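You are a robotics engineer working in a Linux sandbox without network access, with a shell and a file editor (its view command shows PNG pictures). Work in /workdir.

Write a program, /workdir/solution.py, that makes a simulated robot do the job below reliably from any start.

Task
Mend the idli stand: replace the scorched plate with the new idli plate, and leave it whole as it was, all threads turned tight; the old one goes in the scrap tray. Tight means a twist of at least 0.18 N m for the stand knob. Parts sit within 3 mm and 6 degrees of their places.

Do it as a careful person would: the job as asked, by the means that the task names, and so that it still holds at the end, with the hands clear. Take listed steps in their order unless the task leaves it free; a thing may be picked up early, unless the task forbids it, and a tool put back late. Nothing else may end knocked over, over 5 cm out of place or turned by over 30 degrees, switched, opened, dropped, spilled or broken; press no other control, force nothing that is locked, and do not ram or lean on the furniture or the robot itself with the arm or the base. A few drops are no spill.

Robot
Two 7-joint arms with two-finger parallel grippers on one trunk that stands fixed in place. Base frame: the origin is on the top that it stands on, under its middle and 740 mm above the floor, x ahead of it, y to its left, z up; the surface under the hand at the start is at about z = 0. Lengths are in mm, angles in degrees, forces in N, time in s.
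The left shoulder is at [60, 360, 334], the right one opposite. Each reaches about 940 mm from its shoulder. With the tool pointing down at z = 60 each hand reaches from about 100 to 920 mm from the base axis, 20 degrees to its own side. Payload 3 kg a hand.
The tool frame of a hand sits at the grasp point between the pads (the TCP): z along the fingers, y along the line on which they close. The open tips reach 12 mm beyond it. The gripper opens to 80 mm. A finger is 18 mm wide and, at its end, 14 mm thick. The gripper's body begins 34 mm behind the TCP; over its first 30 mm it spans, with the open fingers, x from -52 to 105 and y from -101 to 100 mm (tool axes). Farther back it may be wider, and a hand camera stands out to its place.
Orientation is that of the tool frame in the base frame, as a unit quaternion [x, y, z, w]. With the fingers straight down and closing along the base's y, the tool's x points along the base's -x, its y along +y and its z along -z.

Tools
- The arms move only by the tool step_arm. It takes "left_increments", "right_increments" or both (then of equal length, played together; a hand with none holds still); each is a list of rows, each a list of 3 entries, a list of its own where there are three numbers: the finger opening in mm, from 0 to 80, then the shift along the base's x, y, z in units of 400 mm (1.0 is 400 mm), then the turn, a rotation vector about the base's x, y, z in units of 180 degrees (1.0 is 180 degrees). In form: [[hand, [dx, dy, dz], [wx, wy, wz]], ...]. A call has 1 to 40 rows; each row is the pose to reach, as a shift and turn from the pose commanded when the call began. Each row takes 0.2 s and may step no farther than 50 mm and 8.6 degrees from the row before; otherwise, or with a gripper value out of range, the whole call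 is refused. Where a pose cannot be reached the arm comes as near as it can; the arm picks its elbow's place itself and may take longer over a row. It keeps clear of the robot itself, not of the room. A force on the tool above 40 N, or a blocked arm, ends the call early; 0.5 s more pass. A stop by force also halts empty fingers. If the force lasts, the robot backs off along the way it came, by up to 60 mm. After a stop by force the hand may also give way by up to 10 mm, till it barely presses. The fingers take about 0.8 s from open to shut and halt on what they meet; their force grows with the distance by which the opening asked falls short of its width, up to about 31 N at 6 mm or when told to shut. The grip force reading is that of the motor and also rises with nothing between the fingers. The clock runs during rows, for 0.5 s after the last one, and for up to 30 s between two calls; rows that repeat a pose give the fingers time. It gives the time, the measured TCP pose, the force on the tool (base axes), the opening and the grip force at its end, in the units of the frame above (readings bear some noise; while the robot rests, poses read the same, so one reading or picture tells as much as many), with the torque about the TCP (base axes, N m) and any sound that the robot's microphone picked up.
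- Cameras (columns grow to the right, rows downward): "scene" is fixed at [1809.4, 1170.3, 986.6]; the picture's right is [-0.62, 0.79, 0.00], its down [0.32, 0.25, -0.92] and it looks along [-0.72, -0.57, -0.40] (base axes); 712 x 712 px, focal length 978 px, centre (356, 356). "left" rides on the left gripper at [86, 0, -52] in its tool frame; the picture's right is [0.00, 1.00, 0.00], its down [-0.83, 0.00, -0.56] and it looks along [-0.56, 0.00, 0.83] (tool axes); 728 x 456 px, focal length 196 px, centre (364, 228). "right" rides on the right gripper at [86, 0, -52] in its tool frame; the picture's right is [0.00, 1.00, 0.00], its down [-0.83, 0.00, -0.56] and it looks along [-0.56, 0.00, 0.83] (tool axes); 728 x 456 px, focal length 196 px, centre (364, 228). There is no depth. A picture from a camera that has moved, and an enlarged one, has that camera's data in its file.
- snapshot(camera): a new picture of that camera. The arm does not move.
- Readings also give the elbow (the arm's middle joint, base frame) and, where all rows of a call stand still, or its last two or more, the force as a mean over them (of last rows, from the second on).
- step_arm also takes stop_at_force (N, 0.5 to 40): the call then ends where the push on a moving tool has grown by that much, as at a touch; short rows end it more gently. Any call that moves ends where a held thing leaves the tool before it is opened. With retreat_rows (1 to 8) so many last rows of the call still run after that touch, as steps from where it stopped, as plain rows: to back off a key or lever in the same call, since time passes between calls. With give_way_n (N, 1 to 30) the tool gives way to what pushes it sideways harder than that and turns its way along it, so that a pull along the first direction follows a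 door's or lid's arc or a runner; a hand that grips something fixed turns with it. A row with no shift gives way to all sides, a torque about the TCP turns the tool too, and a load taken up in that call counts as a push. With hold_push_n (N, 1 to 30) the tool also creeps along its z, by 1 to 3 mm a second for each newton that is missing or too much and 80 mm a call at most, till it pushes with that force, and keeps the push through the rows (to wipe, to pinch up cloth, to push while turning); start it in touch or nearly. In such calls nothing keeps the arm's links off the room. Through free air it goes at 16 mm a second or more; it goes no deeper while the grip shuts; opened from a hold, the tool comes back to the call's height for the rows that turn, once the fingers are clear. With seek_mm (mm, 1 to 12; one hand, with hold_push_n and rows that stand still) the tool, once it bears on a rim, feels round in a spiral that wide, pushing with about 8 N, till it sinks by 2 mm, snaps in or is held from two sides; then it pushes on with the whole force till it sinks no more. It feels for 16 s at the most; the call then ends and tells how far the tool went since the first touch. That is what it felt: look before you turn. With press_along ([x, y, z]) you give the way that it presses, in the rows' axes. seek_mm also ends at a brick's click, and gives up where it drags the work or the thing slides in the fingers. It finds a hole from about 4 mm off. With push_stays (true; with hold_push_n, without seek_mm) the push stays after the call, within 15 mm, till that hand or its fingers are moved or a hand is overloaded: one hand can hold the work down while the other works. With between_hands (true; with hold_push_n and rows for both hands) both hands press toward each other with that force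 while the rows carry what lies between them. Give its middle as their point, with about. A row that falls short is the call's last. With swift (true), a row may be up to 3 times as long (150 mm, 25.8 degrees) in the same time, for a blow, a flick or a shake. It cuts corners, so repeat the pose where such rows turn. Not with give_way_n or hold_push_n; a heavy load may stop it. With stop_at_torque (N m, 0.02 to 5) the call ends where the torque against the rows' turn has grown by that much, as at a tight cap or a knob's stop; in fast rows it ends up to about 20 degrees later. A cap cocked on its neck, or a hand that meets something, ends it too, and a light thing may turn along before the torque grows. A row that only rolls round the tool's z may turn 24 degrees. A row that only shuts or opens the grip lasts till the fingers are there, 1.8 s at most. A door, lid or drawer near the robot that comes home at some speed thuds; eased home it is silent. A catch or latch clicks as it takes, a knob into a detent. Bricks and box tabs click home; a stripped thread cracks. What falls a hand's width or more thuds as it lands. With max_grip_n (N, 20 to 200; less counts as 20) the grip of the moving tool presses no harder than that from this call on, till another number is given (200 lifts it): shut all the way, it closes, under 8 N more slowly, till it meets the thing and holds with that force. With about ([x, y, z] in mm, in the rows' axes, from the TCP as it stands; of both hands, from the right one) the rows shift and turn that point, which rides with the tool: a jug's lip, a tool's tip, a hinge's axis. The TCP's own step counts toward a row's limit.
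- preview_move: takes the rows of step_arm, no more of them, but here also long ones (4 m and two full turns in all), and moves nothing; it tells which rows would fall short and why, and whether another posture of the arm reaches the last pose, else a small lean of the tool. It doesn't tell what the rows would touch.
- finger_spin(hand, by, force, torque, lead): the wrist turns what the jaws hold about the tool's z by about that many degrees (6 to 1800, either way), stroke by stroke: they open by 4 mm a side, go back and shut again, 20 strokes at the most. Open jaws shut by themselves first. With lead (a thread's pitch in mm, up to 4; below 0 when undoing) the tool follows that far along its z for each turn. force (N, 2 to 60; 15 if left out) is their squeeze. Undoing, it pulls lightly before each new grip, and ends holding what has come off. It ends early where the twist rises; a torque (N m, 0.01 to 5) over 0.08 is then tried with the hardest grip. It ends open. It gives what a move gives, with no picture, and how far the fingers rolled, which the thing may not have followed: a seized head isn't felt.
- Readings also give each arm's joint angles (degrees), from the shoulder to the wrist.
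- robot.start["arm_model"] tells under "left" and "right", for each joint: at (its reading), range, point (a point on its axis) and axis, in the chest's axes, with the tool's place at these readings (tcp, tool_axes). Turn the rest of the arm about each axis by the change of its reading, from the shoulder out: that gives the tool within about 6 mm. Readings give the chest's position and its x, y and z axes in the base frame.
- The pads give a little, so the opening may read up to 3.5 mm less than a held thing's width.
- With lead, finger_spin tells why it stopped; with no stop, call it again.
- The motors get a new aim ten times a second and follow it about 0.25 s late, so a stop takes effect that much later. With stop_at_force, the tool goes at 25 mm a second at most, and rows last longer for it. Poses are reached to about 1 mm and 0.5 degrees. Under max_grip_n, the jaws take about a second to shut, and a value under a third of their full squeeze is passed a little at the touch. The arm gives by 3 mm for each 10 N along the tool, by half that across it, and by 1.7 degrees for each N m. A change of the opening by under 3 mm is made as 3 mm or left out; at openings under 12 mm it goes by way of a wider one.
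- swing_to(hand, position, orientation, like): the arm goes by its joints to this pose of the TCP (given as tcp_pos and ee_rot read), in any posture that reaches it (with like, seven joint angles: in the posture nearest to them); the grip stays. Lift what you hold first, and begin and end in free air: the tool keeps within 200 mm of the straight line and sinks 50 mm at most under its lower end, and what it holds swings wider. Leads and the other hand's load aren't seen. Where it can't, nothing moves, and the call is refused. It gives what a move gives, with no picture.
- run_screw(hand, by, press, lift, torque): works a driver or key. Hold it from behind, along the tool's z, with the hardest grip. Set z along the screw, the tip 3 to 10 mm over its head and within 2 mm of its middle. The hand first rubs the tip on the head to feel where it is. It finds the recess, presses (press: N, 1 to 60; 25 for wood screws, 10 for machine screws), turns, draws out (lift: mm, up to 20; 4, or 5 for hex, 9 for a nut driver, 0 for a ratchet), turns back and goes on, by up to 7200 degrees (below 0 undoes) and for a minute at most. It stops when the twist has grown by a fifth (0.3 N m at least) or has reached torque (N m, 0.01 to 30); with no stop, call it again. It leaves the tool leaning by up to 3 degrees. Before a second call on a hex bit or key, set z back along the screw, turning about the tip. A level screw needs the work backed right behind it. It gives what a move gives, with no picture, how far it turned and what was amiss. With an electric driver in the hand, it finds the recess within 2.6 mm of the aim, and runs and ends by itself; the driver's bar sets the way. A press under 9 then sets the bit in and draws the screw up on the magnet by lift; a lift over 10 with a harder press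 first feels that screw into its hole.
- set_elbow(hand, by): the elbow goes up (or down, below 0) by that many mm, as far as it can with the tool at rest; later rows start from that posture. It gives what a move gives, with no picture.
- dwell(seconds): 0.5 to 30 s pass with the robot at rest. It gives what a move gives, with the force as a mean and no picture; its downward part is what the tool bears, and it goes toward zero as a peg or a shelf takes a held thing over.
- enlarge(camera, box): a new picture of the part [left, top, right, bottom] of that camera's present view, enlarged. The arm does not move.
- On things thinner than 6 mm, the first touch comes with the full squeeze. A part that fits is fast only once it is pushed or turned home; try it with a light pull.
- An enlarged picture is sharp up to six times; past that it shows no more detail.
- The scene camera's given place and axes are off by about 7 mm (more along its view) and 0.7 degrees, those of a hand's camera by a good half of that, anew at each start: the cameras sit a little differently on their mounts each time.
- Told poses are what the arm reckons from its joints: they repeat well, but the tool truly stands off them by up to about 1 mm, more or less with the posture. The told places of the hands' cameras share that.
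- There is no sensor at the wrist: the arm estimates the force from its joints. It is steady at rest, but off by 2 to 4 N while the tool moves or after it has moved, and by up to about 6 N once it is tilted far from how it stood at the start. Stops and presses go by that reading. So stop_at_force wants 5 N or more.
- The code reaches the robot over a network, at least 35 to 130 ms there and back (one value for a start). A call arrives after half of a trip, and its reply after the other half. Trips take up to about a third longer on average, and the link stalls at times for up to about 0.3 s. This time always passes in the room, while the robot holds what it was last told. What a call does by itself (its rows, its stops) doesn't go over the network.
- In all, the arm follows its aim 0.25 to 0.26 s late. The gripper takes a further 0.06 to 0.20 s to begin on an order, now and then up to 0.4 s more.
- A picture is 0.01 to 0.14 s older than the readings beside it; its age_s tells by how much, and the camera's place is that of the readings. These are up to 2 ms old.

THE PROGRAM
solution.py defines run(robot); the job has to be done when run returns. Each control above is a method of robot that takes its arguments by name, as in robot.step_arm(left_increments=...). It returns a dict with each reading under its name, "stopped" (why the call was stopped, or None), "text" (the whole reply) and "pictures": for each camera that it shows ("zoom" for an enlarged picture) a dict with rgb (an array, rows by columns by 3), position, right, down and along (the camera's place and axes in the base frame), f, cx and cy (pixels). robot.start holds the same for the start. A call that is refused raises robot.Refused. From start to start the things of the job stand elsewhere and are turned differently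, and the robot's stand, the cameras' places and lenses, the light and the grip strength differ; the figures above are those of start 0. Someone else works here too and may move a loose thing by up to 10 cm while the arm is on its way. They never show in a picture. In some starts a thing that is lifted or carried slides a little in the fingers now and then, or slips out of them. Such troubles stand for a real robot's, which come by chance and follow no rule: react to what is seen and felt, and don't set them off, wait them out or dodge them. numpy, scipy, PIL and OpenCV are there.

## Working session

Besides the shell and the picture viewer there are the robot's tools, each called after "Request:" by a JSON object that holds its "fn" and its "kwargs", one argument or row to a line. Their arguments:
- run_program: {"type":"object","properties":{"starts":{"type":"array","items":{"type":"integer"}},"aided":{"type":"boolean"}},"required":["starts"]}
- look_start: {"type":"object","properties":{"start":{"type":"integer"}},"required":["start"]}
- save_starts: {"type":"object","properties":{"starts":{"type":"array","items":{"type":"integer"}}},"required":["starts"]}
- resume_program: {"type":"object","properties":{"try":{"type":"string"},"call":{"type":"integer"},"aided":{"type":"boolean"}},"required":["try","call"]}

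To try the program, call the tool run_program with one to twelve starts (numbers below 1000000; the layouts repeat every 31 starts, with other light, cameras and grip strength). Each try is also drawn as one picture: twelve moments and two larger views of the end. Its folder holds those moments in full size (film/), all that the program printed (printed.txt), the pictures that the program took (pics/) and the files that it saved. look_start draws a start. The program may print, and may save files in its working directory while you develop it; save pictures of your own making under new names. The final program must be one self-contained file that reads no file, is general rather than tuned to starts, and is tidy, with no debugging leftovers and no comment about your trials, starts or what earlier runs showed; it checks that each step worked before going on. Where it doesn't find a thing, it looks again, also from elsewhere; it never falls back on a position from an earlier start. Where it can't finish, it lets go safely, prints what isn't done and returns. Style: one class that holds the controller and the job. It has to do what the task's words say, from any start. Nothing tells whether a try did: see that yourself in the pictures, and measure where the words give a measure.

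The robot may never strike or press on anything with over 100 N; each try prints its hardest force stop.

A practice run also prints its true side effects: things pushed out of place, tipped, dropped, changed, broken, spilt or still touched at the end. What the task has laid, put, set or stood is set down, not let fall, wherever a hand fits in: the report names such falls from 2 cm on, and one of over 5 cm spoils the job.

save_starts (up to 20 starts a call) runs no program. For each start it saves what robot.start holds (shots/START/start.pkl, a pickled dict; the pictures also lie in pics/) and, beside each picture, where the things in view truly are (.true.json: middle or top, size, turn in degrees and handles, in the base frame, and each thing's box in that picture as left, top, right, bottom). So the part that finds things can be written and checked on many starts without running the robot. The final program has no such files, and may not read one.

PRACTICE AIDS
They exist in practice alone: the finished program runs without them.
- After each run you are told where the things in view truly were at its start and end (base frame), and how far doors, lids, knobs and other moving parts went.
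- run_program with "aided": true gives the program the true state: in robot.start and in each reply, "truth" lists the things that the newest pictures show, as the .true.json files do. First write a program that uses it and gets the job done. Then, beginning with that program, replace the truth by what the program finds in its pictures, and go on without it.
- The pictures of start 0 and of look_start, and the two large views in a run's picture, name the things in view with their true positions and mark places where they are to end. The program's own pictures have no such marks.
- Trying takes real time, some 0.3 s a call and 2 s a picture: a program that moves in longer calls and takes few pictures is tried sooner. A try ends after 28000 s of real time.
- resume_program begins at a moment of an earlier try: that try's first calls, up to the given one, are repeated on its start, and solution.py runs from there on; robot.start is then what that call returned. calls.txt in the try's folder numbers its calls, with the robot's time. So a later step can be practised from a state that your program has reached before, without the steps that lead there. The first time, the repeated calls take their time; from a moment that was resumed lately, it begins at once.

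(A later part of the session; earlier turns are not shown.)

```bash
cd /workdir && wc -l src.py && sed -n 1,420p src.py
```

```text
1296 src.py
"""Mend the idli stand: swap its scorched plate for the new one and screw the knob tight again.

Lengths are in mm and angles in degrees; poses are 4 x 4 matrices in the base frame.
A step that goes wrong raises RuntimeError, upon which the robot looks round and tries it again.
"""
import itertools

import cv2
import numpy as np
from scipy.optimize import least_squares
from scipy.spatial.transform import Rotation

SIDE = {'left': 1, 'right': -1}
DOWN = np.diag([-1.0, 1.0, -1.0])

# The parts; heights count from the underside of each.
PLATE_RADIUS, FACE_TOP, RIM_TOP, HUB_BOTTOM, HUB_TOP, HUB_WIDTH = 80, 13.8, 22, 12, 42, 21.5
LEVELS, FIRST_SEAT, SPACING, STAGGER, ROD_TOP = 4, 18, 30, 60, 164
KNOB_RADIUS, NECK_RADIUS, KNOB_HEIGHT, KNOB_WIDTH, KNOB_SEAT = 14, 9.7, 26, 28.6, 150
THREAD_LENGTH, THREAD_ANGLE = 6, 6 * 360
TRAY_SIZE, TRAY_FLOOR, TRAY_TOP = 210, 4, 28

# The way of working.
LEAN = 42           # a hand on a hub leans so far that the rod passes in front of it
LOWEST_ON_ROD = 66.7  # any lower, and the rod's tip meets the camera's bracket
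UPRIGHT_CAMERA = 34  # at this lean the hand's camera looks straight down
PAD_MIDDLE, GRIP_DEPTH, KNOB_GRIP = 3, 6, 17
ROLLS = 75, 45, 22.5  # how far the wrist rolls either way on the knob: the most that it has room for
WIGGLE = 25         # turning the knob so far on the rod's tip lets it slip on
HOVER, HIGH = 220, 380
TALLEST = 280       # height granted to whatever else stands on the table
PUSH = 15           # N on the knob, so that the table holds the stand against the twist
TIGHT = 0.3         # N m, with a margin over the 0.18 asked for
MOST_STEPS, MOST_TROUBLES = 60, 10
CELL, MAP_HALF = 5, 900
KNOB, NEW, SCORCHED = 'knob', 'new plate', 'scorched plate'

# Balls (x, y, z, radius) that fill the hand and wrist, in the tool frame.
HAND_BALLS = np.array([(0, y, -62, 32) for y in (-72, -36, 0, 36, 72)]
                      + [(93, 0, -69, 22), (55, 0, -84, 12), (-40, 0, -66, 22),
                         (0, 0, -115, 46), (0, 0, -160, 48), (0, 0, -215, 50)], float)


def turn(axis, degrees):
    return Rotation.from_rotvec(np.multiply.outer(degrees, np.eye(3)['xyz'.index(axis)]), degrees=True).as_matrix()


def rotvec(rotation):
    return Rotation.from_matrix(rotation).as_rotvec(degrees=True)


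def pose(position=(0, 0, 0), rotation=np.eye(3)):
    """A pose, or a stack of them."""
    T = np.zeros(np.broadcast_shapes(np.shape(position)[:-1], np.shape(rotation)[:-2]) + (4, 4))
    T[..., :3, :3], T[..., :3, 3], T[..., 3, 3] = rotation, position, 1
    return T


def tool_pose(position, yaw, lean):
    """The fingers point down and lean by `lean`; the hand then lies toward `yaw` from them."""
    return pose(position, turn('z', yaw) @ turn('y', lean) @ DOWN)


def nudge(v):
    return pose(v[:3], Rotation.from_rotvec(v[3:], degrees=True).as_matrix())


def at_height(T, z):
    T = T.copy()
    T[..., 2, 3] = z
    return T


def apply(T, points):
    return np.asarray(points, float) @ T[:3, :3].T + T[:3, 3]


def apart(A, B):
    return np.linalg.norm(A[..., :2, 3] - B[..., :2, 3], axis=-1)


def yaw_of(T):
    return np.degrees(np.arctan2(-T[..., 0, 1], T[..., 1, 1]))


def tilt_of(T):
    return np.degrees(np.arccos(np.clip(T[2, 2], -1, 1)))


def wrap(angle, period=360):
    return (angle + period / 2) % period - period / 2


def polar(radius, angle):
    return np.stack([radius * np.cos(np.radians(angle)), radius * np.sin(np.radians(angle))], -1)


def outline(circles):
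    """Points and outward normals on level circles given as (x, y, z, radius, count)."""
    points, normals = [], []
    for x, y, z, radius, count in circles:
        normals.append(np.c_[polar(1, (np.arange(count) + 0.5) * 360 / count), np.zeros(count)])
        points.append([x, y, z] + radius * normals[-1])
    return np.vstack(points), np.vstack(normals)


CUPS = [(*polar(46, a), FACE_TOP, 28.5, 30) for a in (0, 120, 240)]
HOLES = [(*polar(r, a + b), FACE_TOP, 3.28, 10)
         for a in (60, 180, 300) for r, b in ((45, 0), (62, -9.75), (62, 9.75))]
RIM = [(0, 0, RIM_TOP, PLATE_RADIUS, 48), (0, 0, RIM_TOP, PLATE_RADIUS - 1.5, 24)]
HUB = [(0, 0, HUB_TOP, 11, 16), (0, 0, HUB_TOP, 4.65, 8)]
FACE, FLAT, PLATE = outline(CUPS + HOLES), outline(CUPS + HOLES + RIM), outline(CUPS + HOLES + RIM + HUB)
FOOT = outline([(0, 0, 2, 61.2, 90), (0, 0, 30, 11, 16)])
ASIDE = {hand: tool_pose((280, 740 * side, 480), 60 * side, 0) for hand, side in SIDE.items()}
PARKED = {hand: tool_pose((100, 1020 * side, 420), 86 * side, 0) for hand, side in SIDE.items()}


class IdliStandMender:
    def __init__(self, robot):
        self.robot = robot
        self.readings = dict(robot.start)
        self.opening = dict.fromkeys(SIDE, 80)
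        self.arms = {hand: {key: np.array(value, float) for key, value in robot.start['arm_model'][hand].items()}
                     for hand in SIDE}
        self.chest = pose(robot.start['chest position'], np.transpose(robot.start['chest axes']))
        self.camera_error = {hand: np.eye(4) for hand in SIDE}
        self.calibrated = set()
        self.blank_view = {}
        for hand in SIDE:
            view = self.as_view(hand, robot.start['pictures'][hand])
            self.blank_view[hand] = dict(view, camera=np.linalg.inv(self.tcp(hand)) @ view['camera'])
        self.table_colour = {}
        self.free = self.tall_distance = None
        self.stand = self.top = self.tray = None   # the stand's foot, its top plate, the scrap tray
        self.stack = ['plate %d' % (level + 1) for level in range(LEVELS)]
        self.wanted = list(self.stack)
        self.yaws = []                             # the lowest plate's yaw, as each plate of the stack implied it
        self.count = None                          # plates on the stand when it was last seen
        self.top_scorched = False
        self.screwed = THREAD_ANGLE                # how far the knob is turned onto its thread; None while it is off
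        self.twist_reached = None
        self.inspected = False
        self.missing = None                        # the thing that is in the hand, or lost
        self.blocked = []
        self.lying = {}                            # name: pose, of the loose things on the table
        self.hand = None                           # the hand at work
        self.refuge = None                         # tool pose in which what is held can be set down

    # ------------------------------------------------------------------ moving

    def call(self, control, **arguments):
        reply = getattr(self.robot, control)(**arguments)
        self.readings.update(reply)
        return reply

    def tcp(self, hand):
        return pose(self.readings[hand + '_tcp_pos'], Rotation.from_quat(self.readings[hand + '_ee_rot']).as_matrix())

    def rows(self, hand, poses):
        here = self.tcp(hand)
        return {hand + '_increments': [[self.opening[hand], ((T[:3, 3] - here[:3, 3]) / 400).tolist(),
                                        (rotvec(T[:3, :3] @ here[:3, :3].T) / 180).tolist()] for T in poses]}

    def between(self, hand, A, B, share, arc=True):
        """The pose part way from A to B, on an arc round the shoulder or on a straight line."""
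        position = A[..., :3, 3] + share * (B[..., :3, 3] - A[..., :3, 3])
        if arc:
            shoulder = self.shoulder(hand) @ [1, 1j]
            a, b = A[..., :2, 3] @ [1, 1j] - shoulder, B[..., :2, 3] @ [1, 1j] - shoulder
            spot = shoulder + a * (b / a) ** share
            position[..., 0], position[..., 1] = spot.real, spot.imag
        whole = rotvec(B[..., :3, :3] @ np.swapaxes(A[..., :3, :3], -1, -2))
        return pose(position, Rotation.from_rotvec(share * whole, degrees=True).as_matrix() @ A[..., :3, :3])

    def move(self, goal, step=45, arc=False, touch=None):
        """Ease the working hand to a pose; with `touch` (N), return whether it met something."""
        hand, start = self.hand, self.tcp(self.hand)
        samples = np.array([self.between(hand, start, goal, s, arc)[:3, 3] for s in np.linspace(0, 1, 21)])
        length = 20 * np.linalg.norm(np.diff(samples, axis=0), axis=1).max()
        angle = np.linalg.norm(rotvec(goal[:3, :3] @ start[:3, :3].T))
        count = int(max(length / step, angle / 8.2) * np.pi / 2) + 1
        poses = [self.between(hand, start, goal, np.sin(np.pi / 2 * (i + 1) / count) ** 2, arc) for i in range(count)]
        options = {'stop_at_force': touch} if touch else {}
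        for first in range(0, count, 40):
            stopped = self.call('step_arm', **self.rows(hand, poses[first:first + 40]), **options)['stopped']
            if stopped and touch and 'force on the tool' in stopped:
                return True
            if stopped:
                raise RuntimeError('the %s hand %s' % (hand, stopped))
        if np.linalg.norm(self.tcp(hand)[:3, 3] - goal[:3, 3]) > 15:
            raise RuntimeError('the %s hand fell short of its goal' % hand)
        return False

    def settle(self, goal):
        """Take out what error is left after a move in free air."""
        for _ in range(3):
            self.call('dwell', seconds=0.5)
            miss = np.linalg.inv(goal) @ self.tcp(self.hand)
            if np.linalg.norm(miss[:3, 3]) < 0.4 and np.linalg.norm(rotvec(miss[:3, :3])) < 0.3:
                return
            self.move(goal)

    def lift(self, z, **options):
        return self.move(at_height(self.tcp(self.hand), z), **options)

    def in_reach(self, poses):
        return 'every row is in reach' in self.robot.preview_move(**self.rows(self.hand, poses))['text']

    def rise(self, z):
        """Take the empty hand straight up, turning it first if the robot itself is in the way."""
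        here = self.tcp(self.hand)
        for yaw in (0, 25, -25, 50, -50, 75, -75):
            turned = pose(here[:3, 3], turn('z', yaw) @ here[:3, :3])
            if self.in_reach([turned, at_height(turned, z)]):
                if yaw:
                    self.move(turned)
                break
        self.lift(z, step=35)

    def set_fingers(self, opening):
        self.opening[self.hand] = opening
        self.call('step_arm', **self.rows(self.hand, [self.tcp(self.hand)]))

    def roll(self, angle, step, **options):
        """Turn the tool about its own axis, clockwise as seen from behind."""
        start, count = self.tcp(self.hand), int(abs(angle) / step) + 1
        poses = [start @ pose(rotation=turn('z', angle * (i + 1) / count)) for i in range(count)]
        stopped = self.call('step_arm', **self.rows(self.hand, poses), **options)['stopped']
        if stopped:
            raise RuntimeError('the %s hand %s' % (self.hand, stopped))

    def holds(self, width):
        return abs(self.readings[self.hand + '_gripper_width'] - width) < 2.5

    def swing(self, hand, goal, joints=None):
        """Take an empty hand up and over to a pose high above the table; return whether it got there."""
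        self.hand = hand
        if apart(self.tcp(hand), PARKED[hand]) < 50:
            self.move(ASIDE[hand], arc=True)
        if self.tcp(hand)[2, 3] < HIGH - 10:
            self.rise(HIGH)
        if joints is None:
            options, margin = self.postures(hand, goal[None])
            joints = options[0, margin[0].argmax()]
        try:
            reply = self.call('swing_to', hand=hand, position=goal[:3, 3].tolist(), like=joints.tolist(),
                              orientation=Rotation.from_matrix(goal[:3, :3]).as_quat().tolist())
        except self.robot.Refused:
            return False
        return not reply['stopped']

    def park(self, hand):
        """Stretch an arm out to its side, clear of the table and of the other arm."""
        if apart(self.tcp(hand), PARKED[hand]) > 20:
            if not self.swing(hand, ASIDE[hand]):
                raise RuntimeError('the %s arm cannot get out of the way' % hand)
            self.move(PARKED[hand], arc=True)

    def take_turn(self, hand):
        self.park(next(other for other in SIDE if other != hand))
        self.hand = hand

    # ------------------------------------------------------------------ planning

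    def shoulder(self, hand):
        return apply(self.chest, self.arms[hand]['point'][0])[:2]

    def forward(self, hand, joints):
        """Tool poses, and the joints' points and axes, for rows of joint angles."""
        arm, T = self.arms[hand], np.tile(self.chest, (len(joints), 1, 1))
        points, axes = [], []
        for angle, point, axis in zip((joints - arm['at']).T, arm['point'], arm['axis']):
            points.append(T[:, :3, :3] @ point + T[:, :3, 3])
            axes.append(T[:, :3, :3] @ axis)
            rotation = Rotation.from_rotvec(np.outer(angle, axis), degrees=True).as_matrix()
            T = T @ pose(point - rotation @ point, rotation)
        return T @ pose(arm['tcp'], arm['tool_axes'].T), np.stack(points, 1), np.stack(axes, 1)

    def track(self, hand, joints, goals, rounds=3, load=0):
        """Lead the joints to the goals as the arm would; return them with the margin that is left."""
        low, high = self.arms[hand]['range'].T
        for left in range(rounds, -1, -1):
            T, points, axes = self.forward(hand, joints)
            miss = np.c_[(goals[:, :3, 3] - T[:, :3, 3]) / 300,
                         np.radians(rotvec(goals[:, :3, :3] @ T[:, :3, :3].transpose(0, 2, 1)))]
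            if left:
                J = np.dstack([np.cross(axes, T[:, None, :3, 3] - points) / 300, axes])
                change = np.degrees(J @ np.linalg.solve(J.transpose(0, 2, 1) @ J + 0.003 * np.eye(6), miss[..., None]))
                change = change[..., 0] / np.maximum(1, abs(change).max(1) / 30)
                joints = np.clip(joints + change, low, high)
        margin = np.minimum(self.clearance(hand, T, points, axes, load), 3 * np.minimum(joints - low, high - joints).min(1))
        return joints, np.where(np.linalg.norm(miss, axis=1) < 0.01, np.minimum(margin, 45), -99)

    def clearance(self, hand, T, points, axes, load):
        """Least distance of the arm, and of a load of that radius, from the robot and from what stands about."""
        def beside(start, end, radius):
            line = np.subtract(end, start)
            share = np.clip((balls - start) @ line / (line @ line), 0, 1)
            return np.linalg.norm(balls - start - share[..., None] * line, axis=-1) - radius

        def over(distance, top):
            return np.hypot(np.maximum(distance, 0), np.maximum(balls[..., 2] - top, 0))

        elbow, wrist = points[:, 3], points[:, 4]
        forearm = wrist - axes[:, 4] * np.sum((wrist - elbow) * axes[:, 4], 1, keepdims=True)
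        arm = [(points[:, 1] + points[:, 2]) / 2, points[:, 2], elbow + 45 * axes[:, 3], elbow - 45 * axes[:, 3],
               0.7 * forearm + 0.3 * wrist, 0.35 * forearm + 0.65 * wrist, wrist + 55 * axes[:, 5], wrist - 55 * axes[:, 5]]
        carried = np.c_[polar(max(load - 20, 0), np.arange(0, 360, 45)), np.full(8, -20)][:8 if load else 0]
        balls = np.concatenate([np.stack(arm, 1), HAND_BALLS[:, :3] @ T[:, :3, :3].transpose(0, 2, 1) + T[:, None, :3, 3],
                                carried + T[:, None, :3, 3]], 1)
        radii = np.r_[np.full(len(arm), 58), HAND_BALLS[:, 3], np.full(len(carried), 20)]
        x, y = self.shoulder(hand)
        own_base = beside((x, y, 0), (x, y, 340), 85)
        own_base[:, :5] = np.inf
        gaps = [own_base, beside((0, 0, 110), (-200, 0, 1000), 22), beside((-80, 0, 75), (30, 0, 75), 58),
                beside((x, -y, 0), (x, -y, 340), 85), beside((x - 45, -y, 334), (x + 45, -y, 334), 80),
                beside((x, -y, 334), (x, -1.5 * y, 620), 90)]
        if self.tall_distance is not None:
            column, row = np.moveaxis(np.clip((balls[..., :2] + MAP_HALF) // CELL, 0, 2 * MAP_HALF // CELL).astype(int), -1, 0)
            gaps.append(over(self.tall_distance[row, column], TALLEST))
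            away = np.linalg.norm(balls[..., :2] - self.stand[:2, 3], axis=-1)
            stand = np.minimum(over(away - PLATE_RADIUS, self.seat(len(self.stack) - 1) + RIM_TOP), over(away - 15, ROD_TOP))
            gaps.append(np.where(((apart(T, self.stand) > 30) & (load == 0))[:, None], stand, np.inf))
        return (np.min(gaps, 0) - radii).min(1)

    def postures(self, hand, goals, swivels=(0, -30, 30, -60, 60)):
        """For each goal, postures with the elbow swung aside by about those angles, and their margins."""
        side, swivel = SIDE[hand], np.tile(swivels, len(goals))
        goals = np.repeat(goals, len(swivels), 0)
        wrist = (goals[:, :2, 3] - 210 * goals[:, :2, 2] - self.shoulder(hand)) @ [1, 1j]
        bearing = np.angle(wrist, deg=True)
        seeds = np.tile([0.0, 10, 0, 115, 0, 60, 0], (len(goals), 1))
        seeds[:, 0], seeds[:, 2] = -side * (bearing + swivel), 0.8 * side * swivel
        seeds[:, 6] = wrap(side * (yaw_of(goals) - bearing) + 45) - 45
        joints, margin = self.track(hand, seeds, goals, 25)
        return joints.reshape(-1, len(swivels), 7), (margin - abs(joints[:, 2]) / 10).reshape(-1, len(swivels))

    def legs(self, hand, grip, drop, roll):
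        """The way from over the drop to the grip and back, as (tool pose, whether it is carried along there)."""
        def rolled(T):
            return [T @ pose(rotation=turn('z', a)) for a in (roll / 2, roll, 0, -roll / 2, -roll, 0)]

        over_grip, over_drop = at_height(grip, HOVER), at_height(drop, HOVER)
        way = [(T, False) for T in (rolled(grip) if roll and apart(grip, self.stand).max() < 30 else [])]
        way += [(self.between(hand, grip, over_grip, s), False) for s in (0.5, 1)]
        way += [(self.between(hand, over_grip, over_drop, s), True) for s in np.arange(1, 11) / 10]
        way += [(self.between(hand, over_drop, drop, s), False) for s in (0.5, 1)]
        way += [(T, False) for T in (rolled(drop) if roll and apart(drop, self.stand).max() < 30 else [])]
        return way + [(over_drop, False), (at_height(drop, HIGH), False)]

    def routes(self, source, goals, turns, lean, load, roll):
        """Ways to bring a thing from a point to one of the goals, best first, as (hand, joints, grip, drop)."""
        found = []
        for hand in SIDE:
            grips = tool_pose(source, np.arange(-180, 180, 15), lean)
            joints, margin = self.postures(hand, grips)
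            which, posture = np.nonzero((margin > 0) & (margin >= np.sort(margin, 1)[:, -2:-1]))
            pick, goal, twist = (a.ravel() for a in np.meshgrid(np.arange(len(which)), np.arange(len(goals)), turns))
            if not len(pick):
                continue
            joints, grip = joints[which, posture][pick], grips[which][pick]
            drop = tool_pose(goals[goal], yaw_of(grip) + twist, lean)
            joints, margin = self.track(hand, joints, grip, 0)
            for T, carried in self.legs(hand, grip, drop, roll):
                alive = margin > 0
                if alive.any():
                    joints[alive], left = self.track(hand, joints[alive], T[alive], load=load * carried)
                    margin[alive] = np.minimum(margin[alive], left)
            merit = (margin - apart(grip, drop) / 30 - abs(twist) / 30 - abs(joints[:, 2]) / 15 - abs(joints[:, 4]) / 30
                     + 4 * (hand == self.hand))
            found += [(merit[i], hand, joints[i], grip[i], drop[i]) for i in np.nonzero(margin > 0)[0]]
        return [route[1:] for route in sorted(found, key=lambda route: -route[0])]

    def set_out(self, source, goals, turns, lean, load, roll=0):
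        """Choose a route that the arm confirms and hover over its far end; return (grip, drop), or None."""
        tried = []
        for hand, joints, grip, drop in self.routes(source, np.array(goals, float), turns, lean, load, roll):
            if any(hand == other and abs(joints - posture).max() < 20 for other, posture in tried):
                continue
            tried.append((hand, joints))
            self.take_turn(hand)
            if self.swing(hand, at_height(drop, HIGH), joints):
                way = [T for T, _ in self.legs(hand, grip, drop, roll)]
                if self.in_reach(way[::-1] + [grip]):
                    self.lift(HOVER)
                    self.call('dwell', seconds=0.5)
                    return grip, drop
            if len(tried) > 12:
                break
        return None

    # ------------------------------------------------------------------ seeing

    def as_view(self, hand, picture):
        told = pose(picture['position'], Rotation.from_matrix(
            np.transpose([picture['right'], picture['down'], picture['along']])).as_matrix())
        return {'hand': hand, 'image': np.log(np.float32(picture['rgb']) + 20), 'f': picture['f'], 'told': told,
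                'centre': np.array([picture['cx'], picture['cy']]) - 0.5, 'camera': told @ self.camera_error[hand]}

    def look(self, point=None, radius=None):
        """The working hand's view: all of it, or enlarged round a point; None if that is out of sight."""
        hand = self.hand
        if point is None:
            return self.as_view(hand, self.robot.snapshot(camera=hand)['pictures'][hand])
        view = self.blank_view[hand]
        view = dict(view, camera=self.tcp(hand) @ view['camera'] @ self.camera_error[hand])
        size = np.array(view['image'].shape[1::-1])
        ring = self.project(view, outline([(*point, radius, 16)])[0])
        middle = (ring.min(0) + ring.max(0)) / 2
        if (middle < 0).any() or (middle > size).any():
            return None
        half = size / 2 * np.clip((np.ptp(ring, axis=0) / size).max(), 1 / 6, 1)
        middle = np.clip(middle, half, size - half)
        box = np.r_[middle - half, middle + half].round().astype(int).tolist()
        return self.as_view(hand, self.robot.enlarge(camera=hand, box=box)['pictures']['zoom'])

    @staticmethod
    def project(view, points):
        local = apply(np.linalg.inv(view['camera']), points)
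        return view['centre'] + view['f'] * local[..., :2] / np.maximum(local[..., 2:], 1e-3)
```

```bash
cd /workdir && sed -n 420,860p src.py
```

```text
        return view['centre'] + view['f'] * local[..., :2] / np.maximum(local[..., 2:], 1e-3)

    @staticmethod
    def sample(image, pixels, how=cv2.INTER_LINEAR):
        return cv2.remap(image, np.float32(np.clip(pixels, -99, 9999)), None, how, borderValue=(np.nan,) * 4)

    def flatten(self, view, frame, half, step):
        """The picture as it lies on the xy plane of a frame, and the coordinates of its rows and columns."""
        ticks = np.arange(-round(half / step), round(half / step) + 1) * step
        x, y = np.meshgrid(ticks, ticks)
        blur = 0.4 * step * view['f'] / np.linalg.norm(view['camera'][:3, 3] - frame[:3, 3])
        pixels = self.project(view, apply(frame, np.dstack([x, y, 0 * x])))
        return self.sample(cv2.GaussianBlur(view['image'], (0, 0), blur), pixels), ticks

    @staticmethod
    def edges(image):
        """Gradients with their angle doubled, so that either contrast counts alike; and their noise level."""
        gradient = cv2.Sobel(image, -1, 1, 0) + 1j * cv2.Sobel(image, -1, 0, 1)
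        field = (gradient ** 2).sum(2)
        return np.nan_to_num(field), np.nanmedian(np.r_[abs(field).ravel(), 0]) + 1e-4

    def match(self, view, guess, reach, model, count=1, step=1.5):
        """The places near the guess, in its plane, where the model's outline lies best on edges."""
        points, normals = model
        frame = guess @ pose((0, 0, points[0, 2]))
        size = int(100 / step)
        flat, ticks = self.flatten(view, frame, reach + size * step, step)
        field, noise = self.edges(flat)
        field = field / (abs(field) + 6 * noise + 0.1)
        field = cv2.GaussianBlur(np.float32(np.dstack([field.real, field.imag])), (0, 0), 0.7)
        eye = apply(np.linalg.inv(frame), view['camera'][:3, 3])
        grow = eye[2] / (eye[2] - points[:, 2:] + points[0, 2])
        yaws = np.arange(0, 120, 5 if model is FLAT else 120)
        scores = []
        for yaw in yaws:
            spots = eye[:2] + (points @ turn('z', yaw)[:2].T - eye[:2]) * grow
            column, row = np.clip(np.round(spots / step).astype(int) + size, 0, 2 * size).T
            way = (normals @ turn('z', yaw).T @ [1, 1j, 0]) ** 2
            kernel = np.zeros((2 * size + 1, 2 * size + 1, 2), np.float32)
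            np.add.at(kernel, (row, column), np.c_[way.real, way.imag] / len(way))
            scores.append(cv2.matchTemplate(field, kernel, cv2.TM_CCORR))
        scores, ticks, found = np.array(scores), ticks[size:-size], []
        for _ in range(count):
            k, row, column = np.unravel_index(scores.argmax(), scores.shape)
            found.append((scores.max(), guess @ pose((ticks[column], ticks[row], 0), turn('z', yaws[k]))))
            scores[:, np.hypot(ticks[:, None] - ticks[row], ticks - ticks[column]) < 60] = -1
        return found

    def fit(self, view, T, model, spans, freedom=6):
        """Draw the model's outline onto ever nearer edges; return its pose and the share that lies on one."""
        points, normals = model
        scale = view['f'] / np.linalg.norm(view['camera'][:3, 3] - T[:3, 3])
        field, noise = self.edges(cv2.GaussianBlur(view['image'], (0, 0), 0.8))
        field = np.float32(np.dstack([field.real, field.imag]))
        for span in spans:
            span = max(span * scale, 1.5)
            pixels = self.project(view, apply(T, points))
            along = self.project(view, apply(T, points + 0.01 * np.cross([0, 0, 1], normals))) - pixels
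            across = along[:, ::-1] * [1, -1] / (np.linalg.norm(along, axis=1, keepdims=True) + 1e-12)
            offsets = np.arange(-span, span + 0.01, 0.2)
            values = np.nan_to_num(self.sample(field, pixels[:, None] + offsets[:, None] * across[:, None], cv2.INTER_CUBIC))
            values = (values @ [1, 1j]) * np.conj(across @ [1, 1j])[:, None] ** 2
            inner = values.real[:, 1:-1]
            peaks = ((inner >= values.real[:, 2:]) & (inner > values.real[:, :-2]) & (inner > 3 * noise)
                     & (inner > abs(values.imag[:, 1:-1])))
            seen = peaks.any(1)
            if seen.sum() < 12:
                return T, 0
            best = (peaks * abs(inner) ** 0.25 * np.exp(-(offsets[1:-1] / span) ** 2)).argmax(1)
            targets = pixels + offsets[1:-1][best, None] * across

            def miss(v):
                moved = T @ nudge(np.pad(v, (0, 6 - freedom)))
                return np.sum((self.project(view, apply(moved, points[seen])) - targets[seen]) * across[seen], 1)

            result = least_squares(miss, np.zeros(freedom), loss='cauchy', f_scale=span / 4, max_nfev=12)
            T = T @ nudge(np.pad(result.x, (0, 6 - freedom)))
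        return T, np.sum(abs(result.fun) < span / 2) / len(points)

    def find_plate(self, view, guess, reach, shifts=((0, 0), (8, 0), (-8, 0), (16, 0), (-16, 0))):
        """The pose of a plate near the guess, or None; `shifts` are changes of height and pitch to try."""
        best, best_share = None, 0.33
        for rise, pitch in shifts if view else ():
            start = guess @ pose((0, 0, rise + HUB_TOP), turn('y', pitch)) @ pose((0, 0, -HUB_TOP))
            T = self.match(view, start, reach, FLAT)[0][1]
            T = self.fit(view, T, FACE, (5, 4, 3, 2, 1.5, 1))[0]
            T, share = self.fit(view, T, PLATE, (1, 0.7, 0.5))
            if share > best_share:
                best, best_share = T, share
            if share > 0.5:
                break
        return best

    def find_foot(self, view, guess, reach):
        if view is None:
            return None
        T, share = self.fit(view, self.match(view, guess, reach, FOOT)[0][1], FOOT, (3, 2, 1.2, 0.8), 2)
        return T if share > 0.45 else None

    def grey_spots(self, view, guess, reach, step):
        """Grey patches near the guess that are round, dark and of the knob's size, as (likeness, pose)."""
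        flat, ticks = self.flatten(view, pose((*guess[:2, 3], KNOB_HEIGHT - 1)), reach + 2 * KNOB_RADIUS, step)
        off = self.chroma(flat) - self.table_colour[view['hand']]
        grey, found = np.uint8((off[..., 1] > 0.3) & (off[..., 0] < 0.13)), []
        for contour in cv2.findContours(grey, cv2.RETR_EXTERNAL, cv2.CHAIN_APPROX_NONE)[0]:
            patch = cv2.drawContours(np.zeros_like(grey), [contour], 0, 1, -1)
            spots = ticks[np.argwhere(patch)[:, ::-1]]
            if len(spots) > 20 and np.median(flat[patch > 0, 1]) < np.nanmedian(flat[..., 1]) - 0.3:
                radii = 2 * np.sqrt(np.linalg.eigvalsh(np.cov(spots.T)))
                found.append((1 - abs(radii / KNOB_RADIUS - 1).max(), pose((*guess[:2, 3] + spots.mean(0), 0))))
        return [spot for spot in found if spot[0] > 0.5]

    def find_knob(self, view, guess, reach):
        """The pose of the knob standing near the guess, or None."""
        spots = self.grey_spots(view, guess, reach, 0.5) if view else []
        likeness, T = max(spots, key=lambda spot: spot[0], default=(0, None))
        return T if likeness > 0.82 else None

    @staticmethod
    def chroma(image):
        return image[..., [0, 2]] - image[..., 1:2]

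    def is_table(self, view, flat):
        off = self.chroma(flat) - self.table_colour[view['hand']]
        return (abs(off[..., 0]) < 0.13) & (abs(off[..., 1]) < 0.28)

    def find_tray(self, view, guess, reach):
        """The pose of the tray as a red square of its size, or None."""
        if view is None:
            return None
        flat, ticks = self.flatten(view, at_height(guess, TRAY_TOP - 4), reach + TRAY_SIZE, 3)
        red = np.uint8(self.chroma(flat)[..., 0] - self.table_colour[view['hand']][0] > 0.35)
        for contour in cv2.findContours(red, cv2.RETR_EXTERNAL, cv2.CHAIN_APPROX_SIMPLE)[0]:
            middle, sides, _ = cv2.minAreaRect(contour)
            if np.all(abs(3 * np.array(sides) - TRAY_SIZE) < 20) and 9 * cv2.contourArea(contour) > 0.5 * TRAY_SIZE ** 2:
                return pose((*apply(guess, (*(ticks[0] + 3 * np.array(middle)), 0))[:2], TRAY_FLOOR))
        return None

    def is_scorched(self, view, plate):
        """Steel is greyer than the table; a scorched plate is redder than it."""
        flat = self.flatten(view, plate @ pose((0, 0, FACE_TOP)), 50, 2)[0]
        return np.nanmedian(self.chroma(flat)[..., 0]) > self.table_colour[view['hand']][0] + 0.1

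    # ------------------------------------------------------------------ getting to know the table

    @staticmethod
    def seat(level):
        return FIRST_SEAT + SPACING * level

    def overviews(self):
        """Wide views of the table from one place after another; the first two cover all of it."""
        for x, y, yaw in ((400, 125, 0), (330, 480, 45), (500, 0, 0), (300, 60, -30)):
            for hand, side in SIDE.items():
                self.take_turn(hand)
                if self.swing(hand, tool_pose((x, side * y, HIGH), side * yaw, UPRIGHT_CAMERA)):
                    view = self.look()
                    if hand not in self.table_colour:
                        self.learn_table_colour(view)
                    yield view

    def learn_table_colour(self, view):
        colours = self.chroma(self.flatten(view, pose((300, 0, 0)), 400, 5)[0][:, 45:115]).reshape(-1, 2)
        colours = colours[np.isfinite(colours).all(1)]
        counts, red, blue = np.histogram2d(*colours.T, bins=(np.arange(-1, 1.5, 0.05), np.arange(-2, 1, 0.1)))
        i, j = np.unravel_index(cv2.blur(counts, (3, 3)).argmax(), counts.shape)
        self.table_colour[view['hand']] = np.median(colours[(abs(colours - (red[i], blue[j])) < (0.15, 0.3)).all(1)], 0)

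    def go_over(self, point, hands=SIDE, yaw=None, z=HIGH):
        """Bring a camera as nearly over a point as an arm comfortably can, if asked at about that yaw."""
        ticks = np.arange(-240, 241, 60)
        dx, dy, yaws = (a.ravel() for a in np.meshgrid(ticks, ticks, np.arange(-180, 180, 30)))
        goals = tool_pose(np.c_[point[0] + dx, point[1] + dy, np.full(len(dx), z)], yaws, UPRIGHT_CAMERA)
        goals[:, :2, 3] += polar(42, yaws)
        options = []
        for hand in hands:
            joints, margin = self.postures(hand, goals, [0])
            cost = np.hypot(dx, dy) + 10 * (45 - margin[:, 0]) + abs(joints[:, 0, 4]) - 30 * (hand == self.hand)
            cost += 0 if yaw is None else 3 * abs(wrap(yaws - yaw))
            options += [(cost[i], hand, goals[i], joints[i, 0]) for i in np.argsort(cost)[:4]]
        for _, hand, goal, joints in sorted(options, key=lambda option: option[0]):
            self.take_turn(hand)
            if self.swing(hand, at_height(goal, HIGH), joints):
                if z < HIGH:
                    self.lift(z)
                return self.call('dwell', seconds=0.5)
        raise RuntimeError('no arm gets a view of %s' % np.round(point[:2]))

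    def search(self, what, suspects, confirm, views=()):
        """Go over each place that a wide view suggests till `confirm` finds the thing there."""
        seen = []
        for batch in itertools.chain([views], ([view] for view in self.overviews())):
            hints = sorted((hint for view in batch for hint in suspects(view)), key=lambda hint: -hint[0])
            for guess in [guess for _, guess in hints][:4]:
                if sum(apart(guess, other) < 30 for other in seen) < 2:
                    seen.append(guess)
                    found = confirm(guess)
                    if found is not None:
                        return found
        raise RuntimeError('the %s is nowhere to be seen' % what)

    def search_stand(self, views=()):
        def suspects(view):
            if not self.stack:
                return self.match(view, pose((300, 0, 0)), 600, FOOT, 3, 2.5)
            return self.match(view, pose((300, 0, self.seat(len(self.stack) - 1))), 600, FLAT, 2, 2.5)

        def confirm(guess):
            self.go_over(guess[:2, 3])
            return self.see_stand(guess, 40)

        return self.search('stand', suspects, confirm, views)

    def search_plate(self, views=()):
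        """The pose of a plate on the table that is none of those already known."""
        def unknown(T):
            known = [other for name, other in self.lying.items() if name != KNOB]
            return all(apart(T, other) > 70 for other in known + [self.stand])

        def suspects(view):
            return [hint for hint in self.match(view, pose((300, 0, 3)), 600, FLAT, 6, 2.5) if unknown(hint[1])]

        def confirm(guess):
            outward = (guess - self.stand)[:2, 3] / apart(guess, self.stand)
            self.go_over(guess[:2, 3] + outward * max(0, 190 - apart(guess, self.stand)))
            plate = self.find_plate(self.look(apply(guess, (0, 0, FACE_TOP)), 125), guess, 30)
            return plate if plate is not None and unknown(plate) and plate[2, 3] < 45 else None

        return self.search('plate', suspects, confirm, views)

    def search_knob(self):
        def suspects(view):
            return self.grey_spots(view, pose((300, 0, 0)), 600, 2.5)

        def confirm(guess):
            self.go_over(guess[:2, 3])
            return self.find_knob(self.look(guess[:3, 3], 70), guess, 30)

        return self.search(KNOB, suspects, confirm)

    def search_tray(self, views=()):
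        def suspects(view):
            tray = self.find_tray(view, pose((300, 0, 0)), 500)
            return [] if tray is None else [(1, tray)]

        return self.search('scrap tray', suspects, lambda tray: tray, views)

    def see_tray(self):
        """Note where the tray is; return whether it showed from where the hand is."""
        tray = self.find_tray(self.look(), self.tray, 120)
        self.tray = self.search_tray() if tray is None else tray
        return tray is not None

    def see_stand(self, guess, reach):
        """Look at the stand from where the hand is and note its place; return how many plates are on it, or None."""
        expected = len(self.stack)
        view = self.look((*guess[:2, 3], self.seat(expected - 1) + FACE_TOP), PLATE_RADIUS + 15 + reach)
        for count in sorted(range(LEVELS + 1), key=lambda count: abs(count - expected)):
            if count == 0:
                top = self.find_foot(view, pose((*guess[:2, 3], 0)), reach)
            else:
                top = self.find_plate(view, pose((*guess[:2, 3], self.seat(count - 1))), reach)
                if top is None or tilt_of(top) > 5 or top[2, 3] < FIRST_SEAT - 8:
                    continue
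                count = int(round((top[2, 3] - FIRST_SEAT) / SPACING)) + 1
                if self.hand not in self.calibrated and abs(count - expected) < 2:
                    count = expected
            if top is not None:
                if count and count == self.count:
                    self.yaws = [yaw + wrap(yaw_of(top) - yaw_of(self.top), 120) for yaw in self.yaws]
                elif 0 < count < (self.count or 0) and apart(top, self.stand) > 8:
                    self.yaws = []
                self.count, self.top, self.stand = count, top, pose((*apply(top, (0, 0, FACE_TOP))[:2], 0))
                self.top_scorched = count > 0 and self.is_scorched(view, top)
                return count
        return None

    def calibrate(self, hand):
        """Find how the camera truly sits on its hand, from views of the top plate from several sides."""
        bearing = np.angle((self.stand[:2, 3] - self.shoulder(hand)) @ [1, 1j], deg=True)
        told, seen = [], []
        for yaw, aside, z in ((0, 0, HIGH), (-75, 70, 300), (75, -70, 300), (-150, 0, 300), (40, 90, HIGH), (-40, -90, 300)):
            yaw = bearing + SIDE[hand] * yaw
            self.go_over(self.stand[:2, 3] + polar(aside, yaw + 90), [hand], yaw, z)
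            view = self.look(apply(self.top, (0, 0, FACE_TOP)), PLATE_RADIUS + 25)
            plate = self.find_plate(view, pose((*self.top[:2, 3], self.seat(LEVELS - 1))), 20)
            if plate is not None:
                told.append(view['told'])
                seen.append(np.linalg.inv(view['camera']) @ plate @ pose((0, 0, FACE_TOP)))
            if len(told) == 4:
                break
        if len(told) < 3:
            raise RuntimeError('the %s camera does not see the stand well' % hand)

        def miss(v):
            plates = np.array(told) @ nudge(v) @ np.array(seen)
            places, tilts = plates[:, :3, 3], np.degrees(plates[:, :2, 2])
            return np.r_[(places - places.mean(0)).ravel() / 0.2, (tilts - tilts.mean(0)).ravel() / 0.25, tilts.mean(0) / 0.3,
                         (places[:, 2].mean() - self.seat(LEVELS - 1) - FACE_TOP) / 0.3, v / (4, 4, 8, 0.4, 0.4, 0.4)]

        self.camera_error[hand] = nudge(least_squares(miss, np.zeros(6), loss='soft_l1').x)
        self.calibrated.add(hand)
        self.top = told[-1] @ self.camera_error[hand] @ seen[-1] @ pose((0, 0, -FACE_TOP))
        self.stand = pose((*self.top[:2, 3], 0))

    @staticmethod
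    def without_hand(view):
        """A wide view with the open fingers and the gripper's body blanked out."""
        rows, columns = np.indices(view['image'].shape[:2])
        aside, below = abs(columns - view['centre'][0]) / view['f'], (rows - view['centre'][1]) / view['f']
        hidden = (below > 0.8) | ((below > 0.24) & (aside > 0.31) & (aside < 0.45 + below))
        return dict(view, image=np.where(hidden[..., None], np.float32('nan'), view['image']))

    def draw_map(self, views):
        """Mark the bare table; whatever is bright and neither a part of the job nor the robot counts as tall."""
        free = bright = False
        columns = [(self.stand[:2, 3], PLATE_RADIUS + 15, ROD_TOP), (self.tray[:2, 3], 0.75 * TRAY_SIZE, TRAY_TOP), ((0, 0), 110, 330)]
        columns += [(T[:2, 3], PLATE_RADIUS + 15, HUB_TOP + 20) for T in self.lying.values()]
        columns += [(self.shoulder(hand), 150, 330) for hand in SIDE]
        for view in views:
            flat, ticks = self.flatten(self.without_hand(view), pose(), MAP_HALF, CELL)
            cells, eye = np.dstack(np.meshgrid(ticks, ticks)), view['camera'][:3, 3]
            table = self.is_table(view, flat)
            known = np.zeros_like(table)
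            for middle, radius, top in columns:
                for z in np.linspace(0, top, 8):
                    known |= np.linalg.norm(cells + (eye[:2] - cells) * z / eye[2] - middle, axis=2) < radius
            free |= table
            bright |= ~table & ~known & (flat[..., 1] > np.median(flat[table][:, 1]) - 0.35)
        self.free = cv2.morphologyEx(np.uint8(free), cv2.MORPH_CLOSE, np.ones((3, 3)))
        tall = cv2.morphologyEx(np.uint8(bright) & ~self.free, cv2.MORPH_OPEN, np.ones((3, 3)))
        self.tall_distance = CELL * cv2.distanceTransform(1 - tall, cv2.DIST_L2, 5)

    def survey(self):
        views = list(itertools.islice(self.overviews(), 2))
        self.search_stand(views)
        for hand in sorted(SIDE, key=lambda hand: hand != self.hand):
            self.calibrate(hand)
        self.lying[NEW] = self.search_plate(views)
        self.tray = self.search_tray(views)
        self.draw_map(views)

    def free_spots(self, radius, near):
        """Bare places for a thing of that radius, the nearest first."""
        ticks = np.arange(-MAP_HALF, MAP_HALF + 1, CELL)
        cells = np.dstack(np.meshgrid(ticks, ticks))[::7, ::7].reshape(-1, 2)
        room = CELL * cv2.distanceTransform(self.free, cv2.DIST_L2, 5)[::7, ::7].ravel()
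        taken = [(self.stand, PLATE_RADIUS + 25), (self.tray, 0.65 * TRAY_SIZE)] + [(T, 20) for T in self.blocked]
        for name, T in self.lying.items():
            taken.append((T, 40) if name == KNOB else (T, PLATE_RADIUS + self.overlap(T)))
        for T, size in taken:
            room = np.minimum(room, np.linalg.norm(cells - T[:2, 3], axis=1) - size)
        cost = np.linalg.norm(cells - near[:2, 3], axis=1) + 1000 * (room < radius + 20)
        fits = (room > radius + 10) & (cells[:, 0] > 120)
        if not fits.any():
            raise RuntimeError('the table has no room left')
        return cells[fits][np.argsort(cost[fits])]

    def overlap(self, plate):
        """How far a plate on the table has to come out to be clear of the stand."""
        return max(0, 2 * PLATE_RADIUS + 8 - apart(plate, self.stand))

    def check_spot(self, spot, radius):
        view = self.look((*spot[:2, 3], 0), radius + 25)
        flat, ticks = self.flatten(view, at_height(pose(spot[:3, 3]), 0), radius + 8, 3)
        other = ~self.is_table(view, flat) & np.isfinite(flat[..., 0]) & (np.hypot(ticks, ticks[:, None]) < radius + 8)
        if cv2.erode(np.uint8(other), np.ones((5, 5))).any():
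            self.blocked.append(spot)
            raise RuntimeError('something lies where it meant to set down')

    def check_stand(self):
        before = self.stand
        count = self.see_stand(self.stand, 12)
        if count is None:
            count = self.see_stand(self.stand, 120)
        if count != len(self.stack) or apart(self.stand, before) > 25:
            raise RuntimeError('the stand is not as it was left')

    def see_knob_height(self, highest=ROD_TOP + 5):
        """The height of the knob's underside on or over the rod: where its dark neck ends against the steel."""
        view = self.look((*self.stand[:2, 3], ROD_TOP), 32)
        bearing = np.angle((view['camera'] - self.stand)[:2, 3] @ [1, 1j], deg=True)
        ring = self.stand[:2, 3] + polar(NECK_RADIUS, bearing + np.arange(-60, 61, 10))
        heights = np.arange(highest, KNOB_SEAT - 8, -0.25)
        points = np.array([[(*spot, z) for spot in ring] for z in heights])
        bright = np.nan_to_num(np.median(self.sample(view['image'], self.project(view, points)).mean(2), 1), nan=9)
        return heights[6 + (bright[6:] - bright[:-6] > 0.45).argmax()]

    # ------------------------------------------------------------------ handling plates

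    def hub_grip(self, plate, like, depth):
        """The tool pose, turned like another, with the pads' middle that deep under the top of the hub."""
        lean = np.cross((0, 0, 1), plate[:3, 2]) * (tilt_of(plate) > 1.5)
        rotation = Rotation.from_rotvec(lean).as_matrix() @ like[:3, :3]
        return pose(apply(plate, (0, 0, HUB_TOP - depth)) - rotation @ (0, 0, PAD_MIDDLE), rotation)

    def see_lying(self, name, reach):
        """Look for a thing on the table where it was last seen, and note its pose."""
        guess = self.lying.pop(name)
        self.missing = name
        if name == KNOB:
            found = self.find_knob(self.look(guess[:3, 3], reach + 40), guess, reach)
        else:
            found = self.find_plate(self.look(apply(guess, (0, 0, FACE_TOP)), reach + 90), guess, reach)
        if found is None or apart(found, guess) > reach + 10:
            raise RuntimeError('the %s is not where it was' % name)
        self.lying[name], self.missing = found, None
        return found

    def close_on(self, name, width):
        self.set_fingers(0)
        if not self.holds(width):
            raise RuntimeError('the fingers missed the %s' % name)
        self.lying.pop(name, None)
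        self.missing = name

    def push(self, goal, step, touch, slack=4):
        """Go to a pose against light drag, as on the rod; fail where something bars the way."""
        for _ in range(4):
            before = self.tcp(self.hand)
            if not self.move(goal, step, touch=touch):
                return
            if np.linalg.norm(self.tcp(self.hand)[:3, 3] - goal[:3, 3]) < slack:
                return
            if np.linalg.norm(self.tcp(self.hand)[:3, 3] - before[:3, 3]) < 3:
                break
        raise RuntimeError('something is in the way of the %s hand' % self.hand)

    def see_held(self, held):
        """The pose in the tool frame of the plate in the hand, given where it should be."""
        self.call('dwell', seconds=0.5)
        if not self.holds(HUB_WIDTH):
            raise RuntimeError('the plate has slipped out')
        tcp = self.tcp(self.hand)
        plate = self.find_plate(self.look(apply(tcp @ held, (0, 0, FACE_TOP)), PLATE_RADIUS + 15), tcp @ held, 10,
                                ((0, 0), (-4, 0), (0, 8), (0, -8), (-8, 0), (0, 16), (0, -16)))
        return held if plate is None else np.linalg.inv(tcp) @ plate

    def grip_top(self, like):
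        """Grip the hub of the top plate, as deep as the rod allows."""
        grip = self.hub_grip(self.top, like, GRIP_DEPTH)
        grip[2, 3] = max(grip[2, 3], LOWEST_ON_ROD)
```

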